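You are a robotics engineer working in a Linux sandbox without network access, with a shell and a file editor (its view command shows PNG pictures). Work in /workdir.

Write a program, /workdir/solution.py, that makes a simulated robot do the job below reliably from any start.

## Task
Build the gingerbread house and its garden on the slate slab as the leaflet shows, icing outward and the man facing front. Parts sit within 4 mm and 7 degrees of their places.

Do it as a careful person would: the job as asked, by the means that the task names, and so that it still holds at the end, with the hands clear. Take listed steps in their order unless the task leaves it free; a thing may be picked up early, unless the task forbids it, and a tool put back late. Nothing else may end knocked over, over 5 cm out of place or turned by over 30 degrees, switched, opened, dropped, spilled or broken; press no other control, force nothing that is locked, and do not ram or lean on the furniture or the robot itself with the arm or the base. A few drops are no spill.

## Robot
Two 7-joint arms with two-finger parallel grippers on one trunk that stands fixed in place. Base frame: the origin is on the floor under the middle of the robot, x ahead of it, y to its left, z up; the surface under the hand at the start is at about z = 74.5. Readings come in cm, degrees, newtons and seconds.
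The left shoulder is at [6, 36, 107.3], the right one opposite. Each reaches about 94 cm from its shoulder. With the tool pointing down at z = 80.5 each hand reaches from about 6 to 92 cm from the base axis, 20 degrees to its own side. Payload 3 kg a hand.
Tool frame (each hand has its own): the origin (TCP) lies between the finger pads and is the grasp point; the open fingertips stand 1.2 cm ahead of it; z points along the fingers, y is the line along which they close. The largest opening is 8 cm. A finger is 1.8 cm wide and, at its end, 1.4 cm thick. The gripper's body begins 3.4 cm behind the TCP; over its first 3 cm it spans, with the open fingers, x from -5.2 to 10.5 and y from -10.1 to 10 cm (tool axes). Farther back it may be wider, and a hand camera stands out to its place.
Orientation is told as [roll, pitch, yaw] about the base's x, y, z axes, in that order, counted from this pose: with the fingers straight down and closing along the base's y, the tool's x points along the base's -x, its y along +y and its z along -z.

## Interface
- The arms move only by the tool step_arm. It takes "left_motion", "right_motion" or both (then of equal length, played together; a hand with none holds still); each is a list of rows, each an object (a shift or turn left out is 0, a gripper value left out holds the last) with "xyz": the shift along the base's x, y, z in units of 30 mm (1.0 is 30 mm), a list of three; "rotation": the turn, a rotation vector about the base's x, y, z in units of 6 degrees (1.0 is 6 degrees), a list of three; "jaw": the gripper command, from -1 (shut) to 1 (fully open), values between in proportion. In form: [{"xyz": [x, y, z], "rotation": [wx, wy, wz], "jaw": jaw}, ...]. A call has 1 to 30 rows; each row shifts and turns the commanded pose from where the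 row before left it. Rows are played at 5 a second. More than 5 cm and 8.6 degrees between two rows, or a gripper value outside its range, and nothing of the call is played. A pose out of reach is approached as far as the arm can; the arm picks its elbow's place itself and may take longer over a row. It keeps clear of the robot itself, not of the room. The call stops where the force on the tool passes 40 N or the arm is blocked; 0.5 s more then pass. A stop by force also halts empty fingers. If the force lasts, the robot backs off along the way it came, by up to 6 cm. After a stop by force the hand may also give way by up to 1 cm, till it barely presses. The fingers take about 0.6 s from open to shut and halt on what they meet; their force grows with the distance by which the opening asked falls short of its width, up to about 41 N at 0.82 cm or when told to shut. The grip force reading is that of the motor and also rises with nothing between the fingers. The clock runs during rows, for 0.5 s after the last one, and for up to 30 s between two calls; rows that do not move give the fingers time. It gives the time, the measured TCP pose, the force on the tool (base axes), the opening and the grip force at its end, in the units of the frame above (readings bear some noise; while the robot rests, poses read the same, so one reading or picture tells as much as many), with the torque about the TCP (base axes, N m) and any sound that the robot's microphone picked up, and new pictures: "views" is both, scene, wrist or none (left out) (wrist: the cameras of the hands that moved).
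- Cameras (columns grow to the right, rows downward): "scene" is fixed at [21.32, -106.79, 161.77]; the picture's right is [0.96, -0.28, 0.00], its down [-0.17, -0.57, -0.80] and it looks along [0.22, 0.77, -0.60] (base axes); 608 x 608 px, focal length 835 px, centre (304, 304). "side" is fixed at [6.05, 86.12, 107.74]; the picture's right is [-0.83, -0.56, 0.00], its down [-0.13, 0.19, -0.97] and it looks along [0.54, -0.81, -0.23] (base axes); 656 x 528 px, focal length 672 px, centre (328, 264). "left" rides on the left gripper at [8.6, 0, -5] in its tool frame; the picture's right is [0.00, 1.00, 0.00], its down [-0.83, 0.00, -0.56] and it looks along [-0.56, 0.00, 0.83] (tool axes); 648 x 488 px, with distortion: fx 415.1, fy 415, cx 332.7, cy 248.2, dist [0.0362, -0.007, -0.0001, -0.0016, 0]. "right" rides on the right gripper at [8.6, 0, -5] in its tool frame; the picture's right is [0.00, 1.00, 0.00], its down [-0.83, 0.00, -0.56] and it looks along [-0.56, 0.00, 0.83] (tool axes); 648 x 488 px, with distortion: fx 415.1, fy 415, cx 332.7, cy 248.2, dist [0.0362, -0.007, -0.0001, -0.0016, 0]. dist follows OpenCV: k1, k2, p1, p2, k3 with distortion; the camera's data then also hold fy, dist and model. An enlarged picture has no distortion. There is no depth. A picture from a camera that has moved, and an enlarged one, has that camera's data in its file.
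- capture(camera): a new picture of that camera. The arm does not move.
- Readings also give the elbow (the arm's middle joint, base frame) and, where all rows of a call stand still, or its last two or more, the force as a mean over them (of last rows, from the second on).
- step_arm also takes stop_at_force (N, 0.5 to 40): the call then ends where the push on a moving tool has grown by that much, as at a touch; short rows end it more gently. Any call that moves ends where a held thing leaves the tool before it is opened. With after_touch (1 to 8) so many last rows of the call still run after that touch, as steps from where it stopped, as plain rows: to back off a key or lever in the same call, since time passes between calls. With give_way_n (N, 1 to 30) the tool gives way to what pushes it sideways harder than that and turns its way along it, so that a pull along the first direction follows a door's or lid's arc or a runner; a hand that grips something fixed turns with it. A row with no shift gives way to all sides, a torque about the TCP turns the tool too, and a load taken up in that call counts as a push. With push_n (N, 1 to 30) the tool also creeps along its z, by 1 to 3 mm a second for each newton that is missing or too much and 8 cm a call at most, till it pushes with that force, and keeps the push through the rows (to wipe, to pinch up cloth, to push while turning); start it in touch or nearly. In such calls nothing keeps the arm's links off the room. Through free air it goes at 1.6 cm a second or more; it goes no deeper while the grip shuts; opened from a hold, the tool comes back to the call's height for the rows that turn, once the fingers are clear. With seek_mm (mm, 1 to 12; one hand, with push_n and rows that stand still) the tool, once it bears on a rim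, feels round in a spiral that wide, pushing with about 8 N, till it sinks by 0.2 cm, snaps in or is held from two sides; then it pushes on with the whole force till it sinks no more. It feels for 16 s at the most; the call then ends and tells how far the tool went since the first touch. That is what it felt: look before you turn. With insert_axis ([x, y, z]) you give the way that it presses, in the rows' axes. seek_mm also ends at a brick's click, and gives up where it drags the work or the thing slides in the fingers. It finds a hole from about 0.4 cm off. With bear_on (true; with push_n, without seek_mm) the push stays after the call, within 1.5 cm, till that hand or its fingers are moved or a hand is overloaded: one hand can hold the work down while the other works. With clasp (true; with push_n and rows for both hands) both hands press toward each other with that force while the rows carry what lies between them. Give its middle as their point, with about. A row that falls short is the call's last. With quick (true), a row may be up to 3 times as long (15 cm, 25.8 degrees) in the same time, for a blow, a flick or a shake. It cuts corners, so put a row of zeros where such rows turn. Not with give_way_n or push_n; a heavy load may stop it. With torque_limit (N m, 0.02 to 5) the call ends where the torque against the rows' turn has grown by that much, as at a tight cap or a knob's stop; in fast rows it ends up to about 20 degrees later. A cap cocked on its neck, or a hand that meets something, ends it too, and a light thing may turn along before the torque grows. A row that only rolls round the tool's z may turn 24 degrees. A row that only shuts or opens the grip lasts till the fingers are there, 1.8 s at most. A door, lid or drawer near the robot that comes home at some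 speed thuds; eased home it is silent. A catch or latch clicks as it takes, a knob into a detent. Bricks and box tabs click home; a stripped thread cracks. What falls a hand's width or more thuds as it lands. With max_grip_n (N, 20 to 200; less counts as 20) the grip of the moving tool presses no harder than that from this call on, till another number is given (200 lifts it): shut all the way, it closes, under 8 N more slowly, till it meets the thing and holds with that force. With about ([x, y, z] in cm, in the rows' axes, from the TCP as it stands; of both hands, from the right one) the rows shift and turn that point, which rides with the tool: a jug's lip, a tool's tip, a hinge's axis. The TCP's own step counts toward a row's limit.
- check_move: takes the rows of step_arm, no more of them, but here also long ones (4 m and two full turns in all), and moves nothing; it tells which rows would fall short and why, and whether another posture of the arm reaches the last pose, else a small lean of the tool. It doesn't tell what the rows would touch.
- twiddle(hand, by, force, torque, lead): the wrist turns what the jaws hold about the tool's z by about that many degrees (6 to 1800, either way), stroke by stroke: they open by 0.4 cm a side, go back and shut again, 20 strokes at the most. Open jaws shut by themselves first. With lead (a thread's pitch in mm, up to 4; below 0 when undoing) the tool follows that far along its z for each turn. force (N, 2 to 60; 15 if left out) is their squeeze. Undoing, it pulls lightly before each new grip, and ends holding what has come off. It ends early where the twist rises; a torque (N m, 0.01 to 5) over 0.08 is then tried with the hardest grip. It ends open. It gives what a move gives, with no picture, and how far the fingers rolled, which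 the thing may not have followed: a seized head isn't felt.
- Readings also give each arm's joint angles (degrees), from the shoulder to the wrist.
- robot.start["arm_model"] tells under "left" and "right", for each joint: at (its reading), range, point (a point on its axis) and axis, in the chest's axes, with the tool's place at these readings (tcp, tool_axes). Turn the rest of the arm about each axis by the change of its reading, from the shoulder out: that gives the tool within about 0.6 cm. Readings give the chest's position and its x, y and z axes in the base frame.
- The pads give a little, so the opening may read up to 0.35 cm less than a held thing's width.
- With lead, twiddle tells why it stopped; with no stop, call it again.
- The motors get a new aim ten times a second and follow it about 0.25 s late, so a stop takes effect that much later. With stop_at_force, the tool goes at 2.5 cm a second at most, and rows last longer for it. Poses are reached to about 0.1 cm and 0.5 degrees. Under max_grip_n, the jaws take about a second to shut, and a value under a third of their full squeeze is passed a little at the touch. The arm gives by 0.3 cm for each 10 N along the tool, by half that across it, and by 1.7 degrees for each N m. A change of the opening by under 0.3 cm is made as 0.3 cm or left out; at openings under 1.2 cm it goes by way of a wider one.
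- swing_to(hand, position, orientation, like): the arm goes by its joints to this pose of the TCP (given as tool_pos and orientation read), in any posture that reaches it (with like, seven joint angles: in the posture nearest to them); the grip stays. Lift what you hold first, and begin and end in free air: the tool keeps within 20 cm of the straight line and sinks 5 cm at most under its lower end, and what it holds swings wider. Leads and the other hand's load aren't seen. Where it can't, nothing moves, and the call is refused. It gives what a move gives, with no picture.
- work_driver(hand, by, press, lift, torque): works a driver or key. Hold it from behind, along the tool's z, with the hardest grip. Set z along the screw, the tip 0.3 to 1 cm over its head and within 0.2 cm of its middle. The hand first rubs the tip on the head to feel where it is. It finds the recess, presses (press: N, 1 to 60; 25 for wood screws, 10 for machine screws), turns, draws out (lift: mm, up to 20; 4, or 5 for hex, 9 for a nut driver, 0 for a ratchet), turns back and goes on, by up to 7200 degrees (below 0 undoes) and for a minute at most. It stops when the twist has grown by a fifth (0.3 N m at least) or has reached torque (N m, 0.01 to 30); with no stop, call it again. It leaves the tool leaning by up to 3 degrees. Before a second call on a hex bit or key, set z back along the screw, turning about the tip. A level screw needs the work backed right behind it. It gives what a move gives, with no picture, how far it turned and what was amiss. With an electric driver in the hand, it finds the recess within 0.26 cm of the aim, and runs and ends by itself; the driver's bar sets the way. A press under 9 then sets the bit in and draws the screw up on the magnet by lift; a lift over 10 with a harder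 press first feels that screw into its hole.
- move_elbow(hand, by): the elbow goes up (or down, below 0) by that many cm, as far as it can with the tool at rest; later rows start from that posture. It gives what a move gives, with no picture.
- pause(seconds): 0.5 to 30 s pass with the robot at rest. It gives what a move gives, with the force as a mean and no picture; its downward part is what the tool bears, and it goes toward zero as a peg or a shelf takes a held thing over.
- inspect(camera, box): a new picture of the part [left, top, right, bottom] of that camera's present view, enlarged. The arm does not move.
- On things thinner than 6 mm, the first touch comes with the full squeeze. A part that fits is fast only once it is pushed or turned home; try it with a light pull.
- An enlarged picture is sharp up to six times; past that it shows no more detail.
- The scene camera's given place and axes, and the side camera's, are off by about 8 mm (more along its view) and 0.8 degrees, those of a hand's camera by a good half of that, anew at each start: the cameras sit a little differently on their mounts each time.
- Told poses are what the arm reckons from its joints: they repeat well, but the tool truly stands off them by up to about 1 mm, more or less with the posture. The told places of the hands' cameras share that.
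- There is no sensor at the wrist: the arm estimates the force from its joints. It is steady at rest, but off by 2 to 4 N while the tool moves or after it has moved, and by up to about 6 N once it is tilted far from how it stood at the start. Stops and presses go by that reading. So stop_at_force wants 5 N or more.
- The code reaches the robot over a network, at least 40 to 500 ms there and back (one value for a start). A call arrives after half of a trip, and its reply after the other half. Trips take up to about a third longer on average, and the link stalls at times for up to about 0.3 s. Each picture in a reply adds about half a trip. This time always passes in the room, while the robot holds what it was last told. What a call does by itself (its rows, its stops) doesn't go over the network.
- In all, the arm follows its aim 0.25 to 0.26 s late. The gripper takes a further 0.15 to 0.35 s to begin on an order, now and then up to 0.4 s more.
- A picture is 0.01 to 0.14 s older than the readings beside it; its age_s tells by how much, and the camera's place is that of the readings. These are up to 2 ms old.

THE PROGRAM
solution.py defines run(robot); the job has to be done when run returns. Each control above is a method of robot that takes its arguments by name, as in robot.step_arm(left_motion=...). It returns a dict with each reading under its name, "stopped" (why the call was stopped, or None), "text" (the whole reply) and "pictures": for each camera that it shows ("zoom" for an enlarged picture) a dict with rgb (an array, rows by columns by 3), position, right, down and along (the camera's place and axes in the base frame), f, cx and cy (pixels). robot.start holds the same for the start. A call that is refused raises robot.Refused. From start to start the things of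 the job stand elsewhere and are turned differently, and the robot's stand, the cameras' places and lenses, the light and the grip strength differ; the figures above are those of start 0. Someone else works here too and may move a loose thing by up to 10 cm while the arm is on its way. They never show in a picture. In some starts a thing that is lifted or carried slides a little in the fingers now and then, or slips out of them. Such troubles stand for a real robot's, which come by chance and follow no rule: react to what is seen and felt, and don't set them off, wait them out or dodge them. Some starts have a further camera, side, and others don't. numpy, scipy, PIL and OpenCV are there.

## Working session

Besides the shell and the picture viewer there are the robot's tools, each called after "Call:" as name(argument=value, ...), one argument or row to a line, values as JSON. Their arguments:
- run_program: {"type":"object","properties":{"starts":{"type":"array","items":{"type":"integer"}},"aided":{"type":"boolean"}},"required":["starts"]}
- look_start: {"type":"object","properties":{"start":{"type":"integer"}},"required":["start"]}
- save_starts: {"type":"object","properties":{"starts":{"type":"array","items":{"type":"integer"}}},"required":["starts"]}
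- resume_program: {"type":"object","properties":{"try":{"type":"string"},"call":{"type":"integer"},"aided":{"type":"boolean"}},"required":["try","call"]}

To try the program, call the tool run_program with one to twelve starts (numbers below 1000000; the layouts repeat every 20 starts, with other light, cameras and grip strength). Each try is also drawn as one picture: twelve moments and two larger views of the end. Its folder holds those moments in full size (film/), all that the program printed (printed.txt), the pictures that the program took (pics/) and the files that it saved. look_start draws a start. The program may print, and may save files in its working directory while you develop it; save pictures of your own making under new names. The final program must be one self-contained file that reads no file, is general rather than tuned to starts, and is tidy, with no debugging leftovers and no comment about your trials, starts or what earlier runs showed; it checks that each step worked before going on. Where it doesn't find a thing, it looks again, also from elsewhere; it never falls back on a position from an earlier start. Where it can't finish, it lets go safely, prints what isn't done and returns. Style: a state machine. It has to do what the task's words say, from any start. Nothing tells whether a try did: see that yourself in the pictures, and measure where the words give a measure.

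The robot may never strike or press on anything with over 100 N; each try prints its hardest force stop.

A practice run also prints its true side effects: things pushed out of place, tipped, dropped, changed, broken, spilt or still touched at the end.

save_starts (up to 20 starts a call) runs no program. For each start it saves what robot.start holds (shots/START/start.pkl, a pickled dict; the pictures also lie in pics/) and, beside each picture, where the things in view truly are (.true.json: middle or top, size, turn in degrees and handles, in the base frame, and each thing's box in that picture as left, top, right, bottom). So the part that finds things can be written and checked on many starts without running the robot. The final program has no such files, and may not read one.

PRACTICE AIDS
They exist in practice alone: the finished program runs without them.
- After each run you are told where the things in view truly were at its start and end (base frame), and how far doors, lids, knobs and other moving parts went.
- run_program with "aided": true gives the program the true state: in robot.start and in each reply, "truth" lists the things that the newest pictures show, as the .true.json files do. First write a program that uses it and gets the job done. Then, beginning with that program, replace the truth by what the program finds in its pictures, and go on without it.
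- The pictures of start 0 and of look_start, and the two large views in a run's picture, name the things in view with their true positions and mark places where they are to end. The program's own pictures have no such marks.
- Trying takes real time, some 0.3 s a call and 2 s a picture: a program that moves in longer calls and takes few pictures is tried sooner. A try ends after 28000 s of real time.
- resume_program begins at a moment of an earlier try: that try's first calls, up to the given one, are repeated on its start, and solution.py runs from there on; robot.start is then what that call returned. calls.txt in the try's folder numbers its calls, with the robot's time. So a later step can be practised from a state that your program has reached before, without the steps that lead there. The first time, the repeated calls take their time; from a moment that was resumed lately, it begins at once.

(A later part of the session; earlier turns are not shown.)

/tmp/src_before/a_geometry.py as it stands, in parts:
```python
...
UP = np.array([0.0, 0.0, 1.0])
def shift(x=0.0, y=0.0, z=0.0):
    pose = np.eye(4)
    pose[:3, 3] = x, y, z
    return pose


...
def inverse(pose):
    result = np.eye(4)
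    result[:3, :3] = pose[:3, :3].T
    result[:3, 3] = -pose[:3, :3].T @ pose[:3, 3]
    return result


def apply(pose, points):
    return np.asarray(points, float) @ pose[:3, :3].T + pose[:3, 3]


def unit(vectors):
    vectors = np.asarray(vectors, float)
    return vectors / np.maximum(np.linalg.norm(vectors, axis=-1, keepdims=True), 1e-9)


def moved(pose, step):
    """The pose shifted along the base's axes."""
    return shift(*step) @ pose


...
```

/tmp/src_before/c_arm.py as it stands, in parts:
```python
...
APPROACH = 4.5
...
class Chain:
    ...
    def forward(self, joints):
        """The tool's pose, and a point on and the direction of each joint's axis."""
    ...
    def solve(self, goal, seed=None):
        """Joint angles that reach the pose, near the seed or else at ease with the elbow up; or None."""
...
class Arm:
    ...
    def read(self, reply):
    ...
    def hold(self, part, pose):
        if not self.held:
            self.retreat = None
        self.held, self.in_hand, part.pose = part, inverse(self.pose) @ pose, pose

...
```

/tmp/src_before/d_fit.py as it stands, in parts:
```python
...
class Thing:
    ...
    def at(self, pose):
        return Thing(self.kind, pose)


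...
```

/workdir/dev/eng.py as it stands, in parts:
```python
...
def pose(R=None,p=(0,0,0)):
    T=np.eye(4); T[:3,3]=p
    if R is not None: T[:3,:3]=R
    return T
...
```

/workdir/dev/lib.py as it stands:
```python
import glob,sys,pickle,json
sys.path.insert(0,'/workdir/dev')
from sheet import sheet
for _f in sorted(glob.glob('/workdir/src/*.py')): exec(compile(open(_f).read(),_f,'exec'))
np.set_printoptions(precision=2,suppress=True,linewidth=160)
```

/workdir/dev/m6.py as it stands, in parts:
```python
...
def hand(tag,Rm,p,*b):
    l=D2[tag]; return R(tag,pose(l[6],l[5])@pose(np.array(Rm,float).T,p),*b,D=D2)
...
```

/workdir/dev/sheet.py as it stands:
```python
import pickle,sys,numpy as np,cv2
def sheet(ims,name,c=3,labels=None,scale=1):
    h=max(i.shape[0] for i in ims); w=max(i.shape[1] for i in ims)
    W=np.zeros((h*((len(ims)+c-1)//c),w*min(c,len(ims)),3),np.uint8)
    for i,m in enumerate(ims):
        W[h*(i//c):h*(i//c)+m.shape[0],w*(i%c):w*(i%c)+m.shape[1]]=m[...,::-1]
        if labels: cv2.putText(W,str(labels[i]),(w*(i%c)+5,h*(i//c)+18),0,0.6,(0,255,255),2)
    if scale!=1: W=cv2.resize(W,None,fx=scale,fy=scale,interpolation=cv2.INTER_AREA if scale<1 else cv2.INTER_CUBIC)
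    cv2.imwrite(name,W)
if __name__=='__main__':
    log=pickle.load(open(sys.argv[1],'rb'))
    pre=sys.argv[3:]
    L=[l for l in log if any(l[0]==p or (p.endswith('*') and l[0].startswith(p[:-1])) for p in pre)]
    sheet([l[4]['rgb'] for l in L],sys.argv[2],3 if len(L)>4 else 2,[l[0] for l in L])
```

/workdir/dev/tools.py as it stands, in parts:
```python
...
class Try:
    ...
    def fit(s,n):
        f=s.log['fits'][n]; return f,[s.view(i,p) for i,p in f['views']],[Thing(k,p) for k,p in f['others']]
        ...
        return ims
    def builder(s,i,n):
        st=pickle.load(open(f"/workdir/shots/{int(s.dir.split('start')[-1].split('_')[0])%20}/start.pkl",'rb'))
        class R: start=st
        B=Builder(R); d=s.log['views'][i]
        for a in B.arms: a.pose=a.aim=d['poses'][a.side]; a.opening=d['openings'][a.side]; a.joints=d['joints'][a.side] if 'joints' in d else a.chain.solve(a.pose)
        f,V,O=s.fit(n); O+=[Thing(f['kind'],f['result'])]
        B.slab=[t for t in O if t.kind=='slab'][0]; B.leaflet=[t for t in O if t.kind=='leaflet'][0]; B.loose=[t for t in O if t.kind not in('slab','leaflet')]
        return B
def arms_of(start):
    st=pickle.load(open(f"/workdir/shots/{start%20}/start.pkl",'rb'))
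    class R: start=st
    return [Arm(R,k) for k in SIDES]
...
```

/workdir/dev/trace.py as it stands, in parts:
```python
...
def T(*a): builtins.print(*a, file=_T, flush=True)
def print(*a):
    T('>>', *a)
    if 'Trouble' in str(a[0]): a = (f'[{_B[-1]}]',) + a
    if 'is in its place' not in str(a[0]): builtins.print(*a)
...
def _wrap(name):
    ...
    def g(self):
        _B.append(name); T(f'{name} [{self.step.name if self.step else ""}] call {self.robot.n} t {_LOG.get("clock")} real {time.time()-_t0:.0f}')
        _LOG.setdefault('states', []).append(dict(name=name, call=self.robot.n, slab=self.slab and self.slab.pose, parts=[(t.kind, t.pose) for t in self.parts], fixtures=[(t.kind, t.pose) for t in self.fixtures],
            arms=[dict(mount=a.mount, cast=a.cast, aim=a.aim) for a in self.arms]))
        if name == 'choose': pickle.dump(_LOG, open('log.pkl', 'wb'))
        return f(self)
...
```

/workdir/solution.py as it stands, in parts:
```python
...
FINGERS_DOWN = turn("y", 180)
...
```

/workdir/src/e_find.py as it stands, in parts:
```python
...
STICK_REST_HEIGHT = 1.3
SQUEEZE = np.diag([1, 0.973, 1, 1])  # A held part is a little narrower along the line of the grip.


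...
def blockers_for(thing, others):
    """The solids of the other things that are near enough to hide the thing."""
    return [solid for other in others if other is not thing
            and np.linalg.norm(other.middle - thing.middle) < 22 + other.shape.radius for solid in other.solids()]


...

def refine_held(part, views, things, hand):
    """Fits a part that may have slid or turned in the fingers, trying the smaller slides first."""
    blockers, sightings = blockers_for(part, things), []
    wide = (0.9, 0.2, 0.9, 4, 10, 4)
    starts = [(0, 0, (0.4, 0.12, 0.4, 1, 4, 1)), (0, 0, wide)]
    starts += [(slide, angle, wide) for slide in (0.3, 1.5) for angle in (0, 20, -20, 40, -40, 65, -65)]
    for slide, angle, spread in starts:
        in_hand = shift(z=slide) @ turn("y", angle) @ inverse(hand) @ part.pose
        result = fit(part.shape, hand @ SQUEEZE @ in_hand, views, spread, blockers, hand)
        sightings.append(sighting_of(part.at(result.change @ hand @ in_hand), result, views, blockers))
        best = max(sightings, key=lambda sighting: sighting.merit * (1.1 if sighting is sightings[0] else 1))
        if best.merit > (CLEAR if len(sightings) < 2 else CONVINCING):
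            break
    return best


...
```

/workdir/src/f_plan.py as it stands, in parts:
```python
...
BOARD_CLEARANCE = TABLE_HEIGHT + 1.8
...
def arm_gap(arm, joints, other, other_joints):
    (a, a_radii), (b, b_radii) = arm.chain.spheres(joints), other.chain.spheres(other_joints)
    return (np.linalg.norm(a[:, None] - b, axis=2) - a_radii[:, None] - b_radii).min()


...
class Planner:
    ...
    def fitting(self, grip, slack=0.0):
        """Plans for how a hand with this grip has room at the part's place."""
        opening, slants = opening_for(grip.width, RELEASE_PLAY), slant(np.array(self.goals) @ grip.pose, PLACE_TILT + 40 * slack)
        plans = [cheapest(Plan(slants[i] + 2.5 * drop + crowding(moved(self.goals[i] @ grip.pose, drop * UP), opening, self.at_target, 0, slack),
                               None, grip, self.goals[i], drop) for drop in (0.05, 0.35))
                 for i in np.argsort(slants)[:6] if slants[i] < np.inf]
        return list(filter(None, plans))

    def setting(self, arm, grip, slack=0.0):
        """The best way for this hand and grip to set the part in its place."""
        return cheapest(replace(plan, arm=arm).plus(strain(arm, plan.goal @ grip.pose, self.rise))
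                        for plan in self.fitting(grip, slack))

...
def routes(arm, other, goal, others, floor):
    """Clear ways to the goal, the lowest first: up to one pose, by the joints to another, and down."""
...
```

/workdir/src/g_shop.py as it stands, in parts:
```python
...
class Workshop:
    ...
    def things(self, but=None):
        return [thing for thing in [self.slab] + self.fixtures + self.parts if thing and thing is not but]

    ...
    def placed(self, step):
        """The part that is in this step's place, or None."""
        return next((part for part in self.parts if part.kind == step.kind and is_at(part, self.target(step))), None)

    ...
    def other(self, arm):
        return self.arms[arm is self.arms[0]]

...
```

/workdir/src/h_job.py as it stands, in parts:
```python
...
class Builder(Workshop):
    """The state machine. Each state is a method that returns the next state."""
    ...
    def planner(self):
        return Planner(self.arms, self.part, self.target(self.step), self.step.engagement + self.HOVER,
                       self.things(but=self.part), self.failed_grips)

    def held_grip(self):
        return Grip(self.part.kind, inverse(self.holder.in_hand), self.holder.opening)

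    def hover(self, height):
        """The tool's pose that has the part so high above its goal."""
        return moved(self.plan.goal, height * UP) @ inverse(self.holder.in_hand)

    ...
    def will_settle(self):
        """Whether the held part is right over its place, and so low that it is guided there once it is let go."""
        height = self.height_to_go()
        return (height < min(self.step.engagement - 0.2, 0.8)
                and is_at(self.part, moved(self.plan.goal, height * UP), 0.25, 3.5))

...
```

View /tmp/s.png

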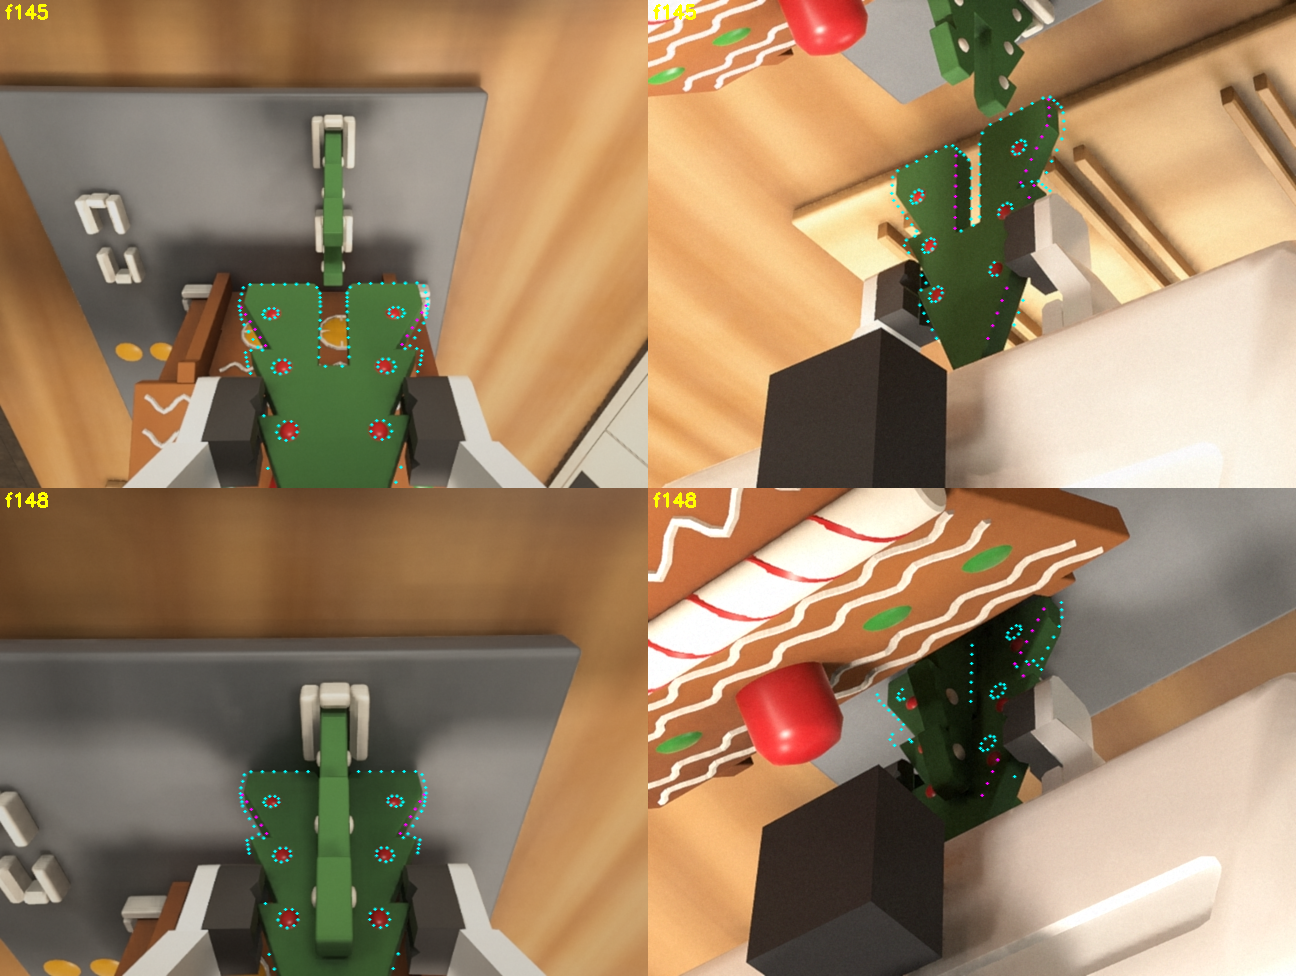

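```bash
cd /workdir && export PYTHONPATH=dev:$PYTHONPATH && cat > dev/squeeze.py <<'EOF'
from tools import *
import lib
for name in sys.argv[1:]:
    R=Try(name); done=set()
    for n,f in enumerate(R.log['fits']):
        if 'hand' not in f or f['kind'] in done: continue
        done.add(f['kind'])
        f,V,O=R.fit(n); part=Thing(f['kind'],f['result']); hand=f['hand']; bl=blockers_for(part,O)
        out=[]
        for sq in (1.0,0.985,0.973,0.96,0.945,0.93):
            S=np.diag([1,sq,1,1]); ih=inverse(hand)@part.pose
            r=fit(part.shape,hand@S@ih,V,(0.3,0.12,0.3,1,3,1),bl,hand)
            r1=fit(part.shape,r.change@hand@S@ih,V[:1],(0.3,0.12,0.3,1,3,1),bl,hand)
            m=part.at(r.change@part.pose).middle
            out.append(f'{sq}: {r.support:.2f} {np.linalg.norm(apply(r1.change,m)-m):.2f}')
        print(name,n,f['kind'],'w',R.log['views'][V[0].index]['openings'][R.log['views'][V[0].index]['side']],' | '.join(out),flush=True)
EOF
python3 dev/squeeze.py 012_start11 012_start15 012_start9
```

```text
012_start11 28 wall w 0.67 1.0: 0.72 0.17 | 0.985: 0.73 0.12 | 0.973: 0.74 0.09 | 0.96: 0.75 0.08 | 0.945: 0.76 0.03 | 0.93: 0.76 0.04
012_start11 54 door gable w 0.67 1.0: 0.64 0.12 | 0.985: 0.65 0.08 | 0.973: 0.66 0.04 | 0.96: 0.66 0.01 | 0.945: 0.67 0.05 | 0.93: 0.67 0.12
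012_start11 67 plain gable w 0.67 1.0: 0.80 0.20 | 0.985: 0.81 0.15 | 0.973: 0.82 0.11 | 0.96: 0.82 0.05 | 0.945: 0.83 0.01 | 0.93: 0.83 0.09
012_start11 80 roof w 1.66 1.0: 0.52 0.25 | 0.985: 0.61 0.10 | 0.973: 0.63 0.01 | 0.96: 0.56 0.14 | 0.945: 0.47 0.30 | 0.93: 0.39 0.47
012_start11 106 stick w 0.9 1.0: 0.68 0.11 | 0.985: 0.67 0.18 | 0.973: 0.65 0.18 | 0.96: 0.63 0.22 | 0.945: 0.60 0.27 | 0.93: 0.58 0.36
012_start11 119 short tree w 0.64 1.0: 0.72 0.11 | 0.985: 0.73 0.11 | 0.973: 0.74 0.09 | 0.96: 0.75 0.07 | 0.945: 0.76 0.05 | 0.93: 0.77 0.02
012_start11 145 tall tree w 3.3 1.0: 0.41 0.71 | 0.985: 0.44 0.54 | 0.973: 0.50 0.37 | 0.96: 0.58 0.22 | 0.945: 0.66 0.04 | 0.93: 0.63 0.13
012_start15 80 wall w 0.67 1.0: 0.69 0.37 | 0.985: 0.70 0.29 | 0.973: 0.72 0.23 | 0.96: 0.73 0.19 | 0.945: 0.74 0.15 | 0.93: 0.75 0.11
012_start15 106 door gable w 0.66 1.0: 0.60 0.27 | 0.985: 0.61 0.21 | 0.973: 0.62 0.15 | 0.96: 0.63 0.09 | 0.945: 0.64 0.04 | 0.93: 0.65 0.05
012_start15 119 plain gable w 0.66 1.0: 0.51 0.28 | 0.985: 0.52 0.23 | 0.973: 0.53 0.18 | 0.96: 0.53 0.12 | 0.945: 0.54 0.06 | 0.93: 0.54 0.04
012_start15 132 roof w 1.66 1.0: 0.46 0.23 | 0.985: 0.53 0.12 | 0.973: 0.58 0.02 | 0.96: 0.55 0.10 | 0.945: 0.46 0.23 | 0.93: 0.38 0.33
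012_start15 158 stick w 0.87 1.0: 0.79 0.13 | 0.985: 0.77 0.16 | 0.973: 0.75 0.22 | 0.96: 0.72 0.29 | 0.945: 0.69 0.32 | 0.93: 0.67 0.39
012_start15 171 short tree w 0.65 1.0: 0.64 0.13 | 0.985: 0.66 0.10 | 0.973: 0.67 0.10 | 0.96: 0.67 0.09 | 0.945: 0.68 0.07 | 0.93: 0.69 0.04
012_start15 197 tall tree w 3.34 1.0: 0.44 0.60 | 0.985: 0.52 0.37 | 0.973: 0.59 0.22 | 0.96: 0.66 0.07 | 0.945: 0.66 0.10 | 0.93: 0.58 0.27
012_start15 223 man w 0.67 1.0: 0.54 0.03 | 0.985: 0.54 0.12 | 0.973: 0.55 0.02 | 0.96: 0.55 0.15 | 0.945: 0.55 0.12 | 0.93: 0.55 0.20
012_start15 239 fence w 6.04 1.0: 0.58 0.52 | 0.985: 0.62 0.38 | 0.973: 0.70 0.26 | 0.96: 0.79 0.14 | 0.945: 0.85 0.01 | 0.93: 0.78 0.13
012_start9 28 wall w 0.67 1.0: 0.64 0.35 | 0.985: 0.65 0.28 | 0.973: 0.66 0.23 | 0.96: 0.67 0.21 | 0.945: 0.67 0.16 | 0.93: 0.67 0.11
012_start9 54 door gable w 0.67 1.0: 0.70 0.24 | 0.985: 0.70 0.20 | 0.973: 0.71 0.16 | 0.96: 0.71 0.14 | 0.945: 0.72 0.12 | 0.93: 0.72 0.13
012_start9 67 plain gable w 0.67 1.0: 0.79 0.19 | 0.985: 0.80 0.13 | 0.973: 0.81 0.11 | 0.96: 0.82 0.08 | 0.945: 0.81 0.08 | 0.93: 0.82 0.11
012_start9 80 roof w 1.63 1.0: 0.45 0.82 | 0.985: 0.56 0.57 | 0.973: 0.60 0.14 | 0.96: 0.62 0.03 | 0.945: 0.46 0.11 | 0.93: 0.53 0.36
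012_start9 106 stick w 0.88 1.0: 0.82 0.03 | 0.985: 0.80 0.09 | 0.973: 0.79 0.16 | 0.96: 0.77 0.19 | 0.945: 0.74 0.25 | 0.93: 0.71 0.32
012_start9 135 short tree w 0.62 1.0: 0.63 0.19 | 0.985: 0.64 0.19 | 0.973: 0.66 0.17 | 0.96: 0.67 0.15 | 0.945: 0.68 0.09 | 0.93: 0.69 0.01
012_start9 167 tall tree w 3.28 1.0: 0.44 0.74 | 0.985: 0.49 0.56 | 0.973: 0.53 0.39 | 0.96: 0.60 0.23 | 0.945: 0.64 0.05 | 0.93: 0.63 0.16
012_start9 193 man w 0.67 1.0: 0.61 0.11 | 0.985: 0.62 0.12 | 0.973: 0.61 0.11 | 0.96: 0.61 0.12 | 0.945: 0.60 0.13 | 0.93: 0.59 0.15
012_start9 206 fence w 6.05 1.0: 0.67 0.34 | 0.985: 0.75 0.20 | 0.973: 0.80 0.11 | 0.96: 0.85 0.02 | 0.945: 0.84 0.09 | 0.93: 0.72 0.21
```

```bash
cd /workdir && export PYTHONPATH=dev:$PYTHONPATH && python3 - <<'EOF'
def sub(path, old, new):
    s = open(path).read(); assert s.count(old) == 1, (path, old, s.count(old)); open(path, 'w').write(s.replace(old, new))
sub('src/e_find.py', '''SQUEEZE = np.diag([1, 0.973, 1, 1])  # A held part is a little narrower along the line of the grip.
''', '')
sub('src/e_find.py', '''def refine_held(part''', '''def squeeze(kind):
    """A held biscuit is a little narrower along the line of the grip."""
    return np.diag([1, {"stick": 1.0, "roof": 0.97}.get(kind, 0.95), 1, 1])


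def refine_held(part''')
sub('src/e_find.py', 'hand @ SQUEEZE @ in_hand', 'hand @ squeeze(part.kind) @ in_hand')
sub('src/h_job.py', 'height * UP), 0.25, 3.5))', 'height * UP), 0.4, 4.0))')
sub('dev/trace.py', 'arms=[dict(mount=a.mount, cast=a.cast, aim=a.aim) for a in self.arms]))',
    'step=self.step and self.steps.index(self.step), part=self.parts.index(self.part) if self.part in self.parts else None, view=len(_LOG["views"]),\n            arms=[dict(mount=a.mount, cast=a.cast, aim=a.aim, pose=a.pose, joints=a.joints, opening=a.opening, held=a.held and self.parts.index(a.held), in_hand=a.in_hand) for a in self.arms]))')
s=open('dev/tools.py').read()
a=s.index('    def builder(s,i,n):'); b=s.index('def arms_of')
s=s[:a]+'''    def builder(s,call,name):
        st=pickle.load(open(f"/workdir/shots/{int(s.dir.split('start')[-1].split('_')[0])%20}/start.pkl",'rb'))
        class R: start=st
        B=Builder(R); S=[x for x in s.log['states'] if x['call']==call and x['name']==name][0]
        B.slab=Thing('slab',S['slab']); B.parts=[Thing(*x) for x in S['parts']]; B.fixtures=[Thing(*x) for x in S['fixtures']]
        v=[d for d in s.log['views'] if d['call']<=call][-1]
        for a,d in zip(B.arms,S['arms']):
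            a.mount,a.cast,a.aim=d['mount'],d['cast'],d['aim']; a.pose=d.get('pose',a.aim)
            a.joints=d['joints'] if 'joints' in d else a.chain.solve(a.aim,v['joints'][a.side]); a.opening=d.get('opening',v['openings'][a.side])
            if d.get('held') is not None: a.held=B.parts[d['held']]; a.in_hand=d['in_hand']
        B.step=B.steps[S['step']] if S.get('step') is not None else next((x for x in B.steps if not B.placed(x)),None)
        if S.get('part') is not None: B.part=B.parts[S['part']]
        return B
'''+s[b:]
open('dev/tools.py','w').write(s)
EOF
sed -n 310,322p runs/012_start13/calls.txt | cut -c1-330; awk '/carry \[right short tree\]/{f=1} f{print; n++} n>24{exit}' runs/012_start13/trace.txt | cut -c1-160
cat > /tmp/t.py <<'EOF'
from tools import *
for name,call,side,kind,w in (('012_start13',313,0,'short tree',.61),('012_start17',450,1,'fence',6.0),('012_start19',444,1,'fence',6.0)):
    R=Try(name); B=R.builder(call,'carry'); arm=B.arms[side]; arm.opening=w
    part=min((p for p in B.parts if p.kind==kind),key=lambda p:np.linalg.norm(p.middle-arm.pose[:3,3])); arm.hold(part,part.pose); B.part=part
    B.plan=B.planner().setting(arm,B.held_grip(),B.SLACK); goal=B.hover(B.step.engagement+B.HOVER)
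    o=B.other(arm); final=arm.chain.solve(goal)
    print(name,B.step.name,'from',arm.pose[:3,3],arm.joints,'to',goal[:3,3],final,'other',o.pose[:3,3],'gap',arm_gap(arm,final,o,o.joints), 'limits',arm.chain.limits.T)
    rs=list(islice(routes(arm,o,goal,B.things(but=part),BOARD_CLEARANCE),6)); print([(a[2,3].round(),b[2,3].round()) for a,b,c in rs])
    for h in (0,3,6,10,14,19,25): print(h, arm.chain.solve(moved(arm.aim,h*UP),arm.joints), arm.chain.solve(moved(goal,h*UP)))
EOF
python3 /tmp/t.py
```

```text
310 546.7 s step_arm
311 547.1 s capture
312 549.6 s step_arm
313 551.6 s step_arm
314 555.4 s swing_to
315 558.0 s step_arm
316 560.0 s step_arm
317 562.0 s step_arm
318 563.9 s step_arm
319 566.4 s step_arm
320 568.4 s pause
321 572.4 s swing_to
322 572.6 s capture
carry [right short tree] call 313 t 551.6 real 859
   setting left [-0.86 -0.    5.64] w 0.61 tilt 15 15 drop 0.05 cost 0.2 0s
   REFUSED swing_to it found no way there; nothing moved
   REFUSED swing_to it found no way there; nothing moved
   REFUSED swing_to it found no way there; nothing moved
   REFUSED swing_to it found no way there; nothing moved
   REFUSED swing_to it found no way there; nothing moved
   REFUSED swing_to it found no way there; nothing moved
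>> Trouble: the left arm finds no clear way
recover [right short tree] call 325 t 566.4 real 886
search [right short tree] call 326 t 566.4 real 889
   fit#130 slab v[123] agree 0.44 seen 58 [ 0.01 -0.05  0.01  0.   -0.   -0.01]
   fit#131 stick v[123] agree 0.00 seen 0 [0. 0. 0. 0. 0. 0.]
   fit#132 tall tree v[123] agree 0.60 seen 127 [ 0.    0.23 -0.08  0.06  0.23 -0.6 ]
   fit#133 tall tree v[123] agree 0.59 seen 126 [ 0.04  0.3  -0.04  0.14  0.19 -2.42]
   fit#134 short tree v[123] agree 0.00 seen 0 [0. 0. 0. 0. 0. 0.]
   fit#135 man v[123] agree 0.00 seen 0 [0. 0. 0. 0. 0. 0.]
   fit#136 fence v[123] agree 0.00 seen 0 [0. 0. 0. 0. 0. 0.]
choose [right short tree] call 328 t 572.4 real 898
carry [right short tree] call 328 t 572.4 real 898
   setting left [-0.86 -0.    5.64] w 0.61 tilt 15 15 drop 0.05 cost 0.2 0s
   REFUSED swing_to it found no way there; nothing moved
   REFUSED swing_to it found no way there; nothing moved
   REFUSED swing_to it found no way there; nothing moved
   REFUSED swing_to it found no way there; nothing moved
012_start13 right short tree from [49.97 38.18 83.53] [ -3.96  10.22   0.7  147.6   36.83  24.18  64.19] to [ 61.3  -14.22  84.03] [ 44.8   61.29   0.    54.84 -10.95  74.88 -40.78] other [39.82  1.41 95.53] gap -5.458387669937217 limits [[-164.  -99. -164.    6. -164.  -33. -209.]
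 [ 164.   99.  164.  174.  164.  179.  119.]]
[]
0 [ -3.96  10.22   0.7  147.6   36.83  24.18  64.19] [ 44.8   61.29   0.    54.84 -10.95  74.88 -40.78]
3 [ -4.89   5.09   0.7  148.48  31.85  27.94  68.82] [ 44.86  58.82   0.    54.86 -10.83  77.29 -41.21]
6 [ -5.69   0.26   0.7  148.74  27.94  32.11  72.55] [ 44.92  56.83   0.    54.04 -10.71  80.07 -41.69]
10 [ -6.61  -5.54   0.7  148.16  23.93  38.11  76.55] [ 45.01  54.98   0.    51.49 -10.58  84.4  -42.42]
14 [ -7.34 -10.56   0.7  146.66  21.11  44.34  79.61] [ 45.12  54.35   0.    46.82 -10.51  89.64 -43.29]
19 [ -8.07 -15.61   0.7  143.63  18.71  52.13  82.52] None
25 [ -8.78 -19.82   0.7  138.39  16.84  61.34  85.27] NoneTraceback (most recent call last):
  File "/tmp/t.py", line 7, in <module>
    print(name,B.step.name,'from',arm.pose[:3,3],arm.joints,'to',goal[:3,3],final,'other',o.pose[:3,3],'gap',arm_gap(arm,final,o,o.joints), 'limits',arm.chain.limits.T)
                                                                                                             ~~~~~~~^^^^^^^^^^^^^^^^^^^^^^
  File "/workdir/src/f_plan.py", line 127, in arm_gap
    (a, a_radii), (b, b_radii) = arm.chain.spheres(joints), other.chain.spheres(other_joints)
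                                 ~~~~~~~~~~~~~~~~~^^^^^^^^
  File "/workdir/src/c_arm.py", line 81, in spheres
    tool, points, _ = self.forward(joints)
                      ~~~~~~~~~~~~^^^^^^^^
  File "/workdir/src/c_arm.py", line 43, in forward
    for i, angle in enumerate(np.radians(joints - self.rest)):
                                         ~~~~~~~^~~~~~~~~~~
TypeError: unsupported operand type(s) for -: 'NoneType' and 'float'
```

```bash
cd /workdir && export PYTHONPATH=dev:$PYTHONPATH && cat > /tmp/t.py <<'EOF'
from tools import *
for name,call,side,kind,w in (('012_start13',313,0,'short tree',.61),('012_start17',450,1,'fence',6.0),('012_start19',444,1,'fence',6.0)):
    R=Try(name); B=R.builder(call,'carry'); arm=B.arms[side]; arm.opening=w
    part=min((p for p in B.parts if p.kind==kind),key=lambda p:np.linalg.norm(p.middle-arm.pose[:3,3])); arm.hold(part,part.pose); B.part=part
    B.plan=B.planner().setting(arm,B.held_grip(),B.SLACK); goal=B.hover(B.step.engagement+B.HOVER)
    final=arm.chain.solve(goal)
    print(name,B.step.name,'from',arm.pose[:3,3],arm.joints,'to',goal[:3,3],goal[:3,:3].T.ravel(),final)
    if final is not None:
        a,b=arm.pose[:3,3],goal[:3,3]
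        for q in np.linspace(arm.joints,final,9):
            p=arm.chain.forward(q)[0][:3,3]; print('   ',p,round(np.linalg.norm(np.cross(p-a,unit(b-a))),1))
    else:
        low=B.hover(0); q=arm.chain.solve(low); print(' low',q)
        for h in (1,2,2.6,4,6,10): print(h,arm.chain.solve(B.hover(h),q),arm.chain.solve(B.hover(h)))
        print(arm.chain.solve(moved(low@shift(z=-APPROACH),2.6*UP)), arm.chain.limits.T)
        P=B.planner()
        for p in P.fitting(B.held_grip(),0.2): print(p.cost,p.drop,arm.chain.solve(p.goal@p.grip.pose))
EOF
python3 /tmp/t.py; grep -c REFUSED runs/012*/trace.txt; awk '/locate \[candy stick\]/{f=1} f{print; n++} n>8{exit}' runs/012_start18/trace.txt | cut -c1-200;  awk '/locate \[left roof\]/{f=1} f{print; n++} n>58{exit}' runs/012_start18/trace.txt | cut -c1-200 | grep -v slab
```

```text
012_start13 right short tree from [49.97 38.18 83.53] [ -3.96  10.22   0.7  147.6   36.83  24.18  64.19] to [ 61.3  -14.22  84.03] [-0.01  0.97  0.26  1.    0.01  0.   -0.    0.26 -0.97] [ 44.8   61.29   0.    54.84 -10.95  74.88 -40.78]
    [49.97 38.18 83.54] 0.0
    [55.83 32.04 83.98] 4.4
    [60.25 25.29 84.25] 7.3
    [63.28 18.26 84.35] 8.8
    [65.02 11.18 84.3 ] 9.0
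    [65.58  4.26 84.16] 8.1
    [65.09 -2.36 84.01] 6.2
    [63.64 -8.55 83.94] 3.5
    [ 61.29 -14.21  84.03] 0.0
012_start17 fence from [ 58.17 -41.44  80.13] [ -4.55  28.68  -0.9  120.36  -2.49  45.83  -7.31] to [ 40.64 -15.87  80.81] [ 0.96  0.13  0.26  0.14 -0.99 -0.    0.25  0.04 -0.97] None
 low [  41.66   20.18    0.    158.19   36.64  -13.56 -182.96]
1 [  43.49   18.33    0.    157.55   46.04  -11.73 -190.73] [  43.5    18.33    0.    157.53   46.22  -11.73 -190.89]
2 None None
2.6 None None
4 None [ 19.3   10.34   0.   154.32 -75.68   2.8  -93.25]
6 None [  20.86    5.34    0.    158.26  -59.62    3.6  -107.83]
10 None [  25.89   -4.41    0.    163.01  -31.47    8.36 -131.32]
[  22.02    1.78    0.    161.29  -54.58    4.17 -111.77] [[-164.  -99. -164.    6. -164.  -33. -209.]
 [ 164.   99.  164.  174.  164.  179.  119.]]
0.6238111721006675 0.05 [  41.66   20.18    0.    158.19   36.64  -13.56 -182.96]
012_start19 fence from [ 63.11 -47.75  80.1 ] [-10.77  35.95  -0.4  107.04  -2.55  51.53  -7.43] to [ 42.51 -16.73  80.83] [ 0.96  0.08  0.26  0.08 -1.    0.    0.26  0.02 -0.97] None
 low [  41.29   21.47    0.    154.52   48.01  -12.18 -191.52]
1 None None
2 None None
2.6 None None
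4 None [ 17.84  11.16   0.   152.97 -72.37   3.64 -94.75]
6 None [  19.36    6.4     0.    156.5   -57.84    4.56 -107.85]
10 None [  23.7    -2.82    0.    160.79  -32.88    9.14 -128.85]
[  20.48    2.98    0.    159.36  -53.76    5.14 -110.87] [[-164.  -99. -164.    6. -164.  -33. -209.]
 [ 164.   99.  164.  174.  164.  179.  119.]]
0.5400515121122107 0.05 [  41.29   21.47    0.    154.52   48.01  -12.18 -191.52]
runs/012_start10/trace.txt:0
runs/012_start11/trace.txt:0
runs/012_start12/trace.txt:11
runs/012_start13/trace.txt:132
runs/012_start14/trace.txt:0
runs/012_start15/trace.txt:0
runs/012_start16/trace.txt:24
runs/012_start17/trace.txt:0
runs/012_start18/trace.txt:0
runs/012_start19/trace.txt:0
runs/012_start8/trace.txt:0
runs/012_start9/trace.txt:0
locate [candy stick] call 238 t 366.2 real 601
   fit#100 slab v[93, 94] agree 0.47 seen 353 [-0.04 -0.04 -0.01  0.04  0.05  0.05]
   fit#101 stick v[94] agree 0.42 seen 122 [ 0.41  0.19 -0.06 -0.44 -0.28  0.18]
   transfer NO PLAN 0s
   relay NO PLAN 0s
   fetch NO PLAN 0s
>> Trouble: no grip fits the stick
recover [candy stick] call 242 t 374.1 real 608
search [candy stick] call 243 t 374.1 real 609
locate [left roof] call 176 t 276.0 real 467
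   fit#75 roof v[68] agree 0.74 seen 444 [ 0.01 -0.01 -0.14  0.08 -0.85 -0.27]
   transfer right [ 0.22 -0.    2.32] w 1.7 tilt 15 25 drop 0.05 cost 1.8 0s
reach [left roof] call 179 t 279.5 real 473
   fit#76 roof v[69] agree 0.70 seen 392 [-0.   -0.03  0.05 -0.    0.07 -0.07]
grasp [left roof] call 182 t 285.6 real 478
   fit#77 roof v[70] agree 0.68 seen 284 [-0.02  0.03  0.04  0.03 -0.05  0.11]
   closed 1.66
lift [left roof] call 186 t 289.0 real 488
carry [left roof] call 187 t 293.5 real 490
   setting right [ 0.22 -0.    2.32] w 1.66 tilt 15 25 drop 0.05 cost 0.4 0s
   fit#80 roof v[71, 73] agree 0.59 seen 506 tool [-0.06 -0.   -0.03 -0.28  0.73 -0.12]
align [left roof] call 196 t 310.6 real 520
insert [left roof] call 197 t 312.5 real 522
   fit#83 roof v[74, 76] agree 0.61 seen 474 tool [ 0.03 -0.02 -0.    0.26 -0.38  0.09]
release [left roof] call 203 t 317.0 real 533
check [left roof] call 205 t 321.7 real 537
   fit#86 roof v[77, 79] agree 0.65 seen 794 [ 0.04 -0.01 -0.    0.14  0.2   0.16]
>> The left roof is in its place.
choose [left roof] call 208 t 321.7 real 540
locate [right roof] call 208 t 321.7 real 540
   fit#88 roof v[81] agree 0.70 seen 456 [ 0.02  0.    0.01 -0.04  0.07 -0.04]
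   transfer right [-0.22  0.    2.32] w 1.7 tilt 15 25 drop 0.05 cost 1.6 0s
reach [right roof] call 211 t 326.0 real 544
   fit#89 roof v[82] agree 0.70 seen 393 [ 0.02 -0.02  0.01  0.06  0.14  0.32]
grasp [right roof] call 214 t 333.4 real 550
   fit#90 roof v[83] agree 0.68 seen 280 [ 0.01 -0.02  0.04  0.08  0.01 -0.05]
   closed 1.68
lift [right roof] call 218 t 336.7 real 557
carry [right roof] call 219 t 341.0 real 559
   setting right [-0.22  0.    2.32] w 1.68 tilt 15 25 drop 0.05 cost 0.4 0s
   fit#93 roof v[84, 86] agree 0.60 seen 506 tool [ 0.    0.03 -0.01  0.45 -0.03  0.14]
align [right roof] call 226 t 355.5 real 582
insert [right roof] call 227 t 357.3 real 584
   fit#96 roof v[87, 89] agree 0.63 seen 505 tool [ 0.01 -0.01  0.07  0.08 -0.06 -0.05]
release [right roof] call 233 t 361.8 real 594
check [right roof] call 235 t 366.2 real 598
   fit#99 roof v[90, 92] agree 0.66 seen 783 [-0.03  0.   -0.02 -0.2   0.19  0.15]
>> The right roof is in its place.
choose [right roof] call 238 t 366.2 real 601
locate [candy stick] call 238 t 366.2 real 601
   fit#101 stick v[94] agree 0.42 seen 122 [ 0.41  0.19 -0.06 -0.44 -0.28  0.18]
   transfer NO PLAN 0s
   relay NO PLAN 0s
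```

```bash
cd /workdir && export PYTHONPATH=dev:$PYTHONPATH && python3 - <<'EOF'
from tools import *
R=Try('012_start13'); B=R.builder(313,'carry'); arm=B.arms[0]; arm.opening=.61
part=min((p for p in B.parts if p.kind=='short tree'),key=lambda p:np.linalg.norm(p.middle-arm.pose[:3,3])); arm.hold(part,part.pose); B.part=part
B.plan=B.planner().setting(arm,B.held_grip(),B.SLACK); goal=moved(B.hover(2.6),14*UP); final=arm.chain.solve(goal)
first=arm.chain.solve(moved(arm.aim,14*UP),arm.joints)
L=[]
for u in (1,.9,.75,.5,.25):
    q=first+(final-first)*u; P=arm.chain.forward(q)[0]
    L.append((u,P[:3,3].round(2).tolist(),Rotation.from_matrix((P@FINGERS_DOWN)[:3,:3]).as_euler('xyz',degrees=True).round(2).tolist(),q.round(1).tolist()))
open('solution.py','w').write(f'''
L={L}
def run(robot):
    s=robot.start; print(s['left_tool_pos'],s['left_joint angles'],s['right_tool_pos'],s['right_joint angles'])
    r=robot.step_arm(left_motion=[dict(xyz=[0,0,14/3/7])]*7); print(r['left_tool_pos'],r['left_joint angles'])
    def swing(u,p,o,q):
        try:
            r=robot.swing_to(hand='left',position=p,orientation=o,**(dict(like=q) if q else {{}})); print(u,'ok',q,r['left_joint angles'],r['left_tool_pos'],r['text'][:200]); return True
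        except robot.Refused as e: print(u,'refused',q,e)
    for rounds in range(4):
        for u,p,o,q in L:
            if swing(u,p,o,q): break
        if u==1: break
    swing(*L[0][:3],None)
''')
print(L)
EOF
grep -B3 -A1 REFUSED runs/012_start12/trace.txt | cut -c1-170 | head -70; grep -B3 -A2 REFUSED runs/012_start16/trace.txt | uniq | cut -c1-170 | head -40
```

```text
[(1, [61.29, -14.2, 98.02], [0.1, 15.02, -89.47], [45.1, 54.3, 0.0, 46.8, -10.5, 89.6, -43.3]), (0.9, [63.91, -9.17, 98.91], [1.03, 12.08, -72.08], [39.9, 47.9, 0.1, 56.8, -7.3, 85.1, -31.0]), (0.75, [66.27, -0.91, 100.02], [0.51, 8.54, -45.4], [32.0, 38.1, 0.2, 71.8, -2.6, 78.3, -12.6]), (0.5, [65.82, 13.59, 100.98], [-2.78, 6.92, 1.08], [18.9, 21.9, 0.4, 96.7, 5.3, 67.0, 18.2]), (0.25, [60.11, 27.22, 100.3], [-4.15, 10.37, 49.96], [5.8, 5.7, 0.5, 121.7, 13.2, 55.7, 48.9])]
   setting NO PLAN 0s
present [fence] call 474 t 915.6 real 1398
   handover left [0.   0.46 2.46] w 6.4 tilt 149 71 drop 0.05 cost 3.3 18s
   REFUSED swing_to it found no way there; nothing moved
   REFUSED swing_to it found no way there; nothing moved
   REFUSED swing_to it found no way there; nothing moved
   REFUSED swing_to it found no way there; nothing moved
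   REFUSED swing_to it found no way there; nothing moved
   REFUSED swing_to it found no way there; nothing moved
   REFUSED swing_to it found no way there; nothing moved
   REFUSED swing_to it found no way there; nothing moved
>> Trouble: the right arm finds no clear way
--
   setting NO PLAN 0s
present [fence] call 494 t 959.2 real 1475
   handover left [0.   0.46 2.46] w 6.4 tilt 149 71 drop 0.05 cost 3.3 19s
   REFUSED swing_to it found no way there; nothing moved
   REFUSED swing_to it found no way there; nothing moved
   REFUSED swing_to it found no way there; nothing moved
>> Trouble: the right arm finds no clear way
   fit#114 short tree v[107] agree 0.65 seen 143 [ 0.02  0.04 -0.01  0.15 -0.17  0.3 ]
   transfer right [-0.74  0.    5.04] w 0.7 tilt 15 15 drop 0.05 cost 3.2 8s
reach [left short tree] call 273 t 408.6 real 700
   REFUSED swing_to it found no way there; nothing moved
>> Trouble: the right arm finds no clear way
recover [left short tree] call 294 t 432.4 real 721
--
   fit#127 short tree v[113] agree 0.65 seen 142 [-0.04  0.02 -0.02  0.01 -0.13  0.04]
   transfer right [0.86 0.   5.04] w 0.7 tilt 15 15 drop 0.05 cost 3.3 5s
reach [left short tree] call 306 t 460.9 real 754
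   REFUSED swing_to it found no way there; nothing moved
>> Trouble: the right arm finds no clear way
recover [left short tree] call 326 t 479.8 real 772
```

Call:
resume_program(
  try="012_start13",
  call=314,
  aided=true,
)

```text
start 13: the program ran to its end; ended at 564 s after 5 calls; force stops 0; side effects: gb tree1 is still touched; picture: runs/013_start13/film.png
truly, at the start (base frame, cm): slate slab middle [57.2, -2.3, 75.6], turned -90.0 degrees; gingerbread wall middle [45.5, 24.6, 78.3], turned -79.0 degrees; gingerbread door gable middle [59.7, 27.5, 80.9], turned -79.0 degrees; short biscuit tree middle [43.2, 35.9, 78.3], turned -79.0 degrees; tall biscuit tree middle [57.5, 38.8, 79.3], turned -79.0 degrees; gingerbread roof middle [42.7, -27.3, 76.3], turned -5.0 degrees; gingerbread wall middle [52.4, 26.0, 78.3], turned -79.0 degrees; gingerbread plain gable middle [67.6, 29.1, 80.9], turned -79.0 degrees; short biscuit tree middle [50.1, 37.3, 78.3], turned -79.0 degrees; tall biscuit tree middle [65.3, 40.4, 79.3], turned -79.0 degrees; gingerbread roof middle [49.9, -44.8, 76.4], turned 38.0 degrees; gingerbread man middle [69.0, -33.2, 78.6], turned -98.0 degrees; chocolate biscuit fence middle [67.7, -43.1, 77.0], turned -98.0 degrees; candy stick middle [61.9, -37.3, 76.6], turned -7.0 degrees; first biscuit board middle [56.0, 30.8, 75.3], turned -79.0 degrees; gingerbread leaflet middle [92.5, -2.3, 87.8], turned -85.0 degrees
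truly, at the end (base frame, cm): slate slab middle [57.2, -2.3, 75.6], turned -90.0 degrees; gingerbread wall middle [59.7, 2.3, 78.9], turned -180.0 degrees; gingerbread door gable middle [55.2, -2.2, 81.5], turned -90.0 degrees; short biscuit tree middle [61.1, 9.0, 78.9], turned 90.0 degrees; tall biscuit tree middle [57.5, 38.8, 79.3], turned -79.0 degrees; gingerbread roof middle [59.7, 1.4, 85.6], turned -90.0 degrees; gingerbread wall middle [59.7, -6.7, 78.9], turned 0.0 degrees; gingerbread plain gable middle [64.1, -2.1, 81.5], turned 90.0 degrees; short biscuit tree middle [61.2, -13.4, 95.3], turned 91.0 degrees; tall biscuit tree middle [65.3, 40.4, 79.3], turned -79.0 degrees; gingerbread roof middle [59.7, -5.7, 85.6], turned 90.0 degrees; gingerbread man middle [69.0, -33.2, 78.6], turned -98.0 degrees; chocolate biscuit fence middle [67.7, -43.1, 77.0], turned -98.0 degrees; candy stick middle [59.7, -2.1, 87.7], turned -90.0 degrees; second biscuit board middle [57.4, -37.7, 75.4], turned -98.0 degrees; gingerbread leaflet middle [92.5, -2.3, 87.8], turned -85.0 degrees
truly, parts that move: pink mailer left inner wall turns from 90 (shut) to 0 (open) degrees: 0 at the start, 0 to 0 on the way, 0 at the end
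[49.98, 38.2, 83.61] [-2.1, 10.1, -1.1, 147.6, 37.4, 24.4, 63.5] [35.99, -54.93, 109.98] [-32.2, -36.2, -0.2, 148.6, 0.2, 67.5, -32.5]
[49.97, 38.18, 97.6] [-3.1, -10.7, -3.5, 146.7, 20.0, 44.1, 80.2]
1 refused [45.1, 54.3, 0.0, 46.8, -10.5, 89.6, -43.3] it found no way there; nothing moved
0.9 ok [39.9, 47.9, 0.1, 56.8, -7.3, 85.1, -31.0] [38.3, 48.2, 3.0, 56.2, -9.5, 85.7, -30.0] [63.93, -9.24, 98.95] clock: 561.8
left_tool_pos: [63.93, -9.24, 98.95]
left_orientation: [1.1, 12.2, -71.9]
left_ft_force: [-0.3, 3.4, 2.8]
left_torque: [-0.27, -0.08, 0.0]
left_grip_width: 0.61
left_finger_force: 19.8
le
1 ok [45.1, 54.3, 0.0, 46.8, -10.5, 89.6, -43.3] [44.2, 53.9, 1.8, 47.6, -11.8, 89.3, -42.7] [61.3, -14.2, 98.03] clock: 563.1
left_tool_pos: [61.3, -14.2, 98.03]
left_orientation: [0.2, 14.8, -89.4]
left_ft_force: [-0.8, 3.0, 2.0]
left_torque: [-0.2, -0.04, -0.01]
left_grip_width: 0.61
left_finger_force: 19.3
le
1 ok None [44.2, 53.9, 1.8, 47.6, -11.7, 89.2, -42.6] [61.29, -14.21, 98.06] clock: 564.1
left_tool_pos: [61.29, -14.21, 98.06]
left_orientation: [0.2, 14.8, -89.3]
left_ft_force: [-0.7, 3.6, 2.8]
left_torque: [-0.3, -0.05, -0.04]
left_grip_width: 0.61
left_finger_force: 19.5
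```

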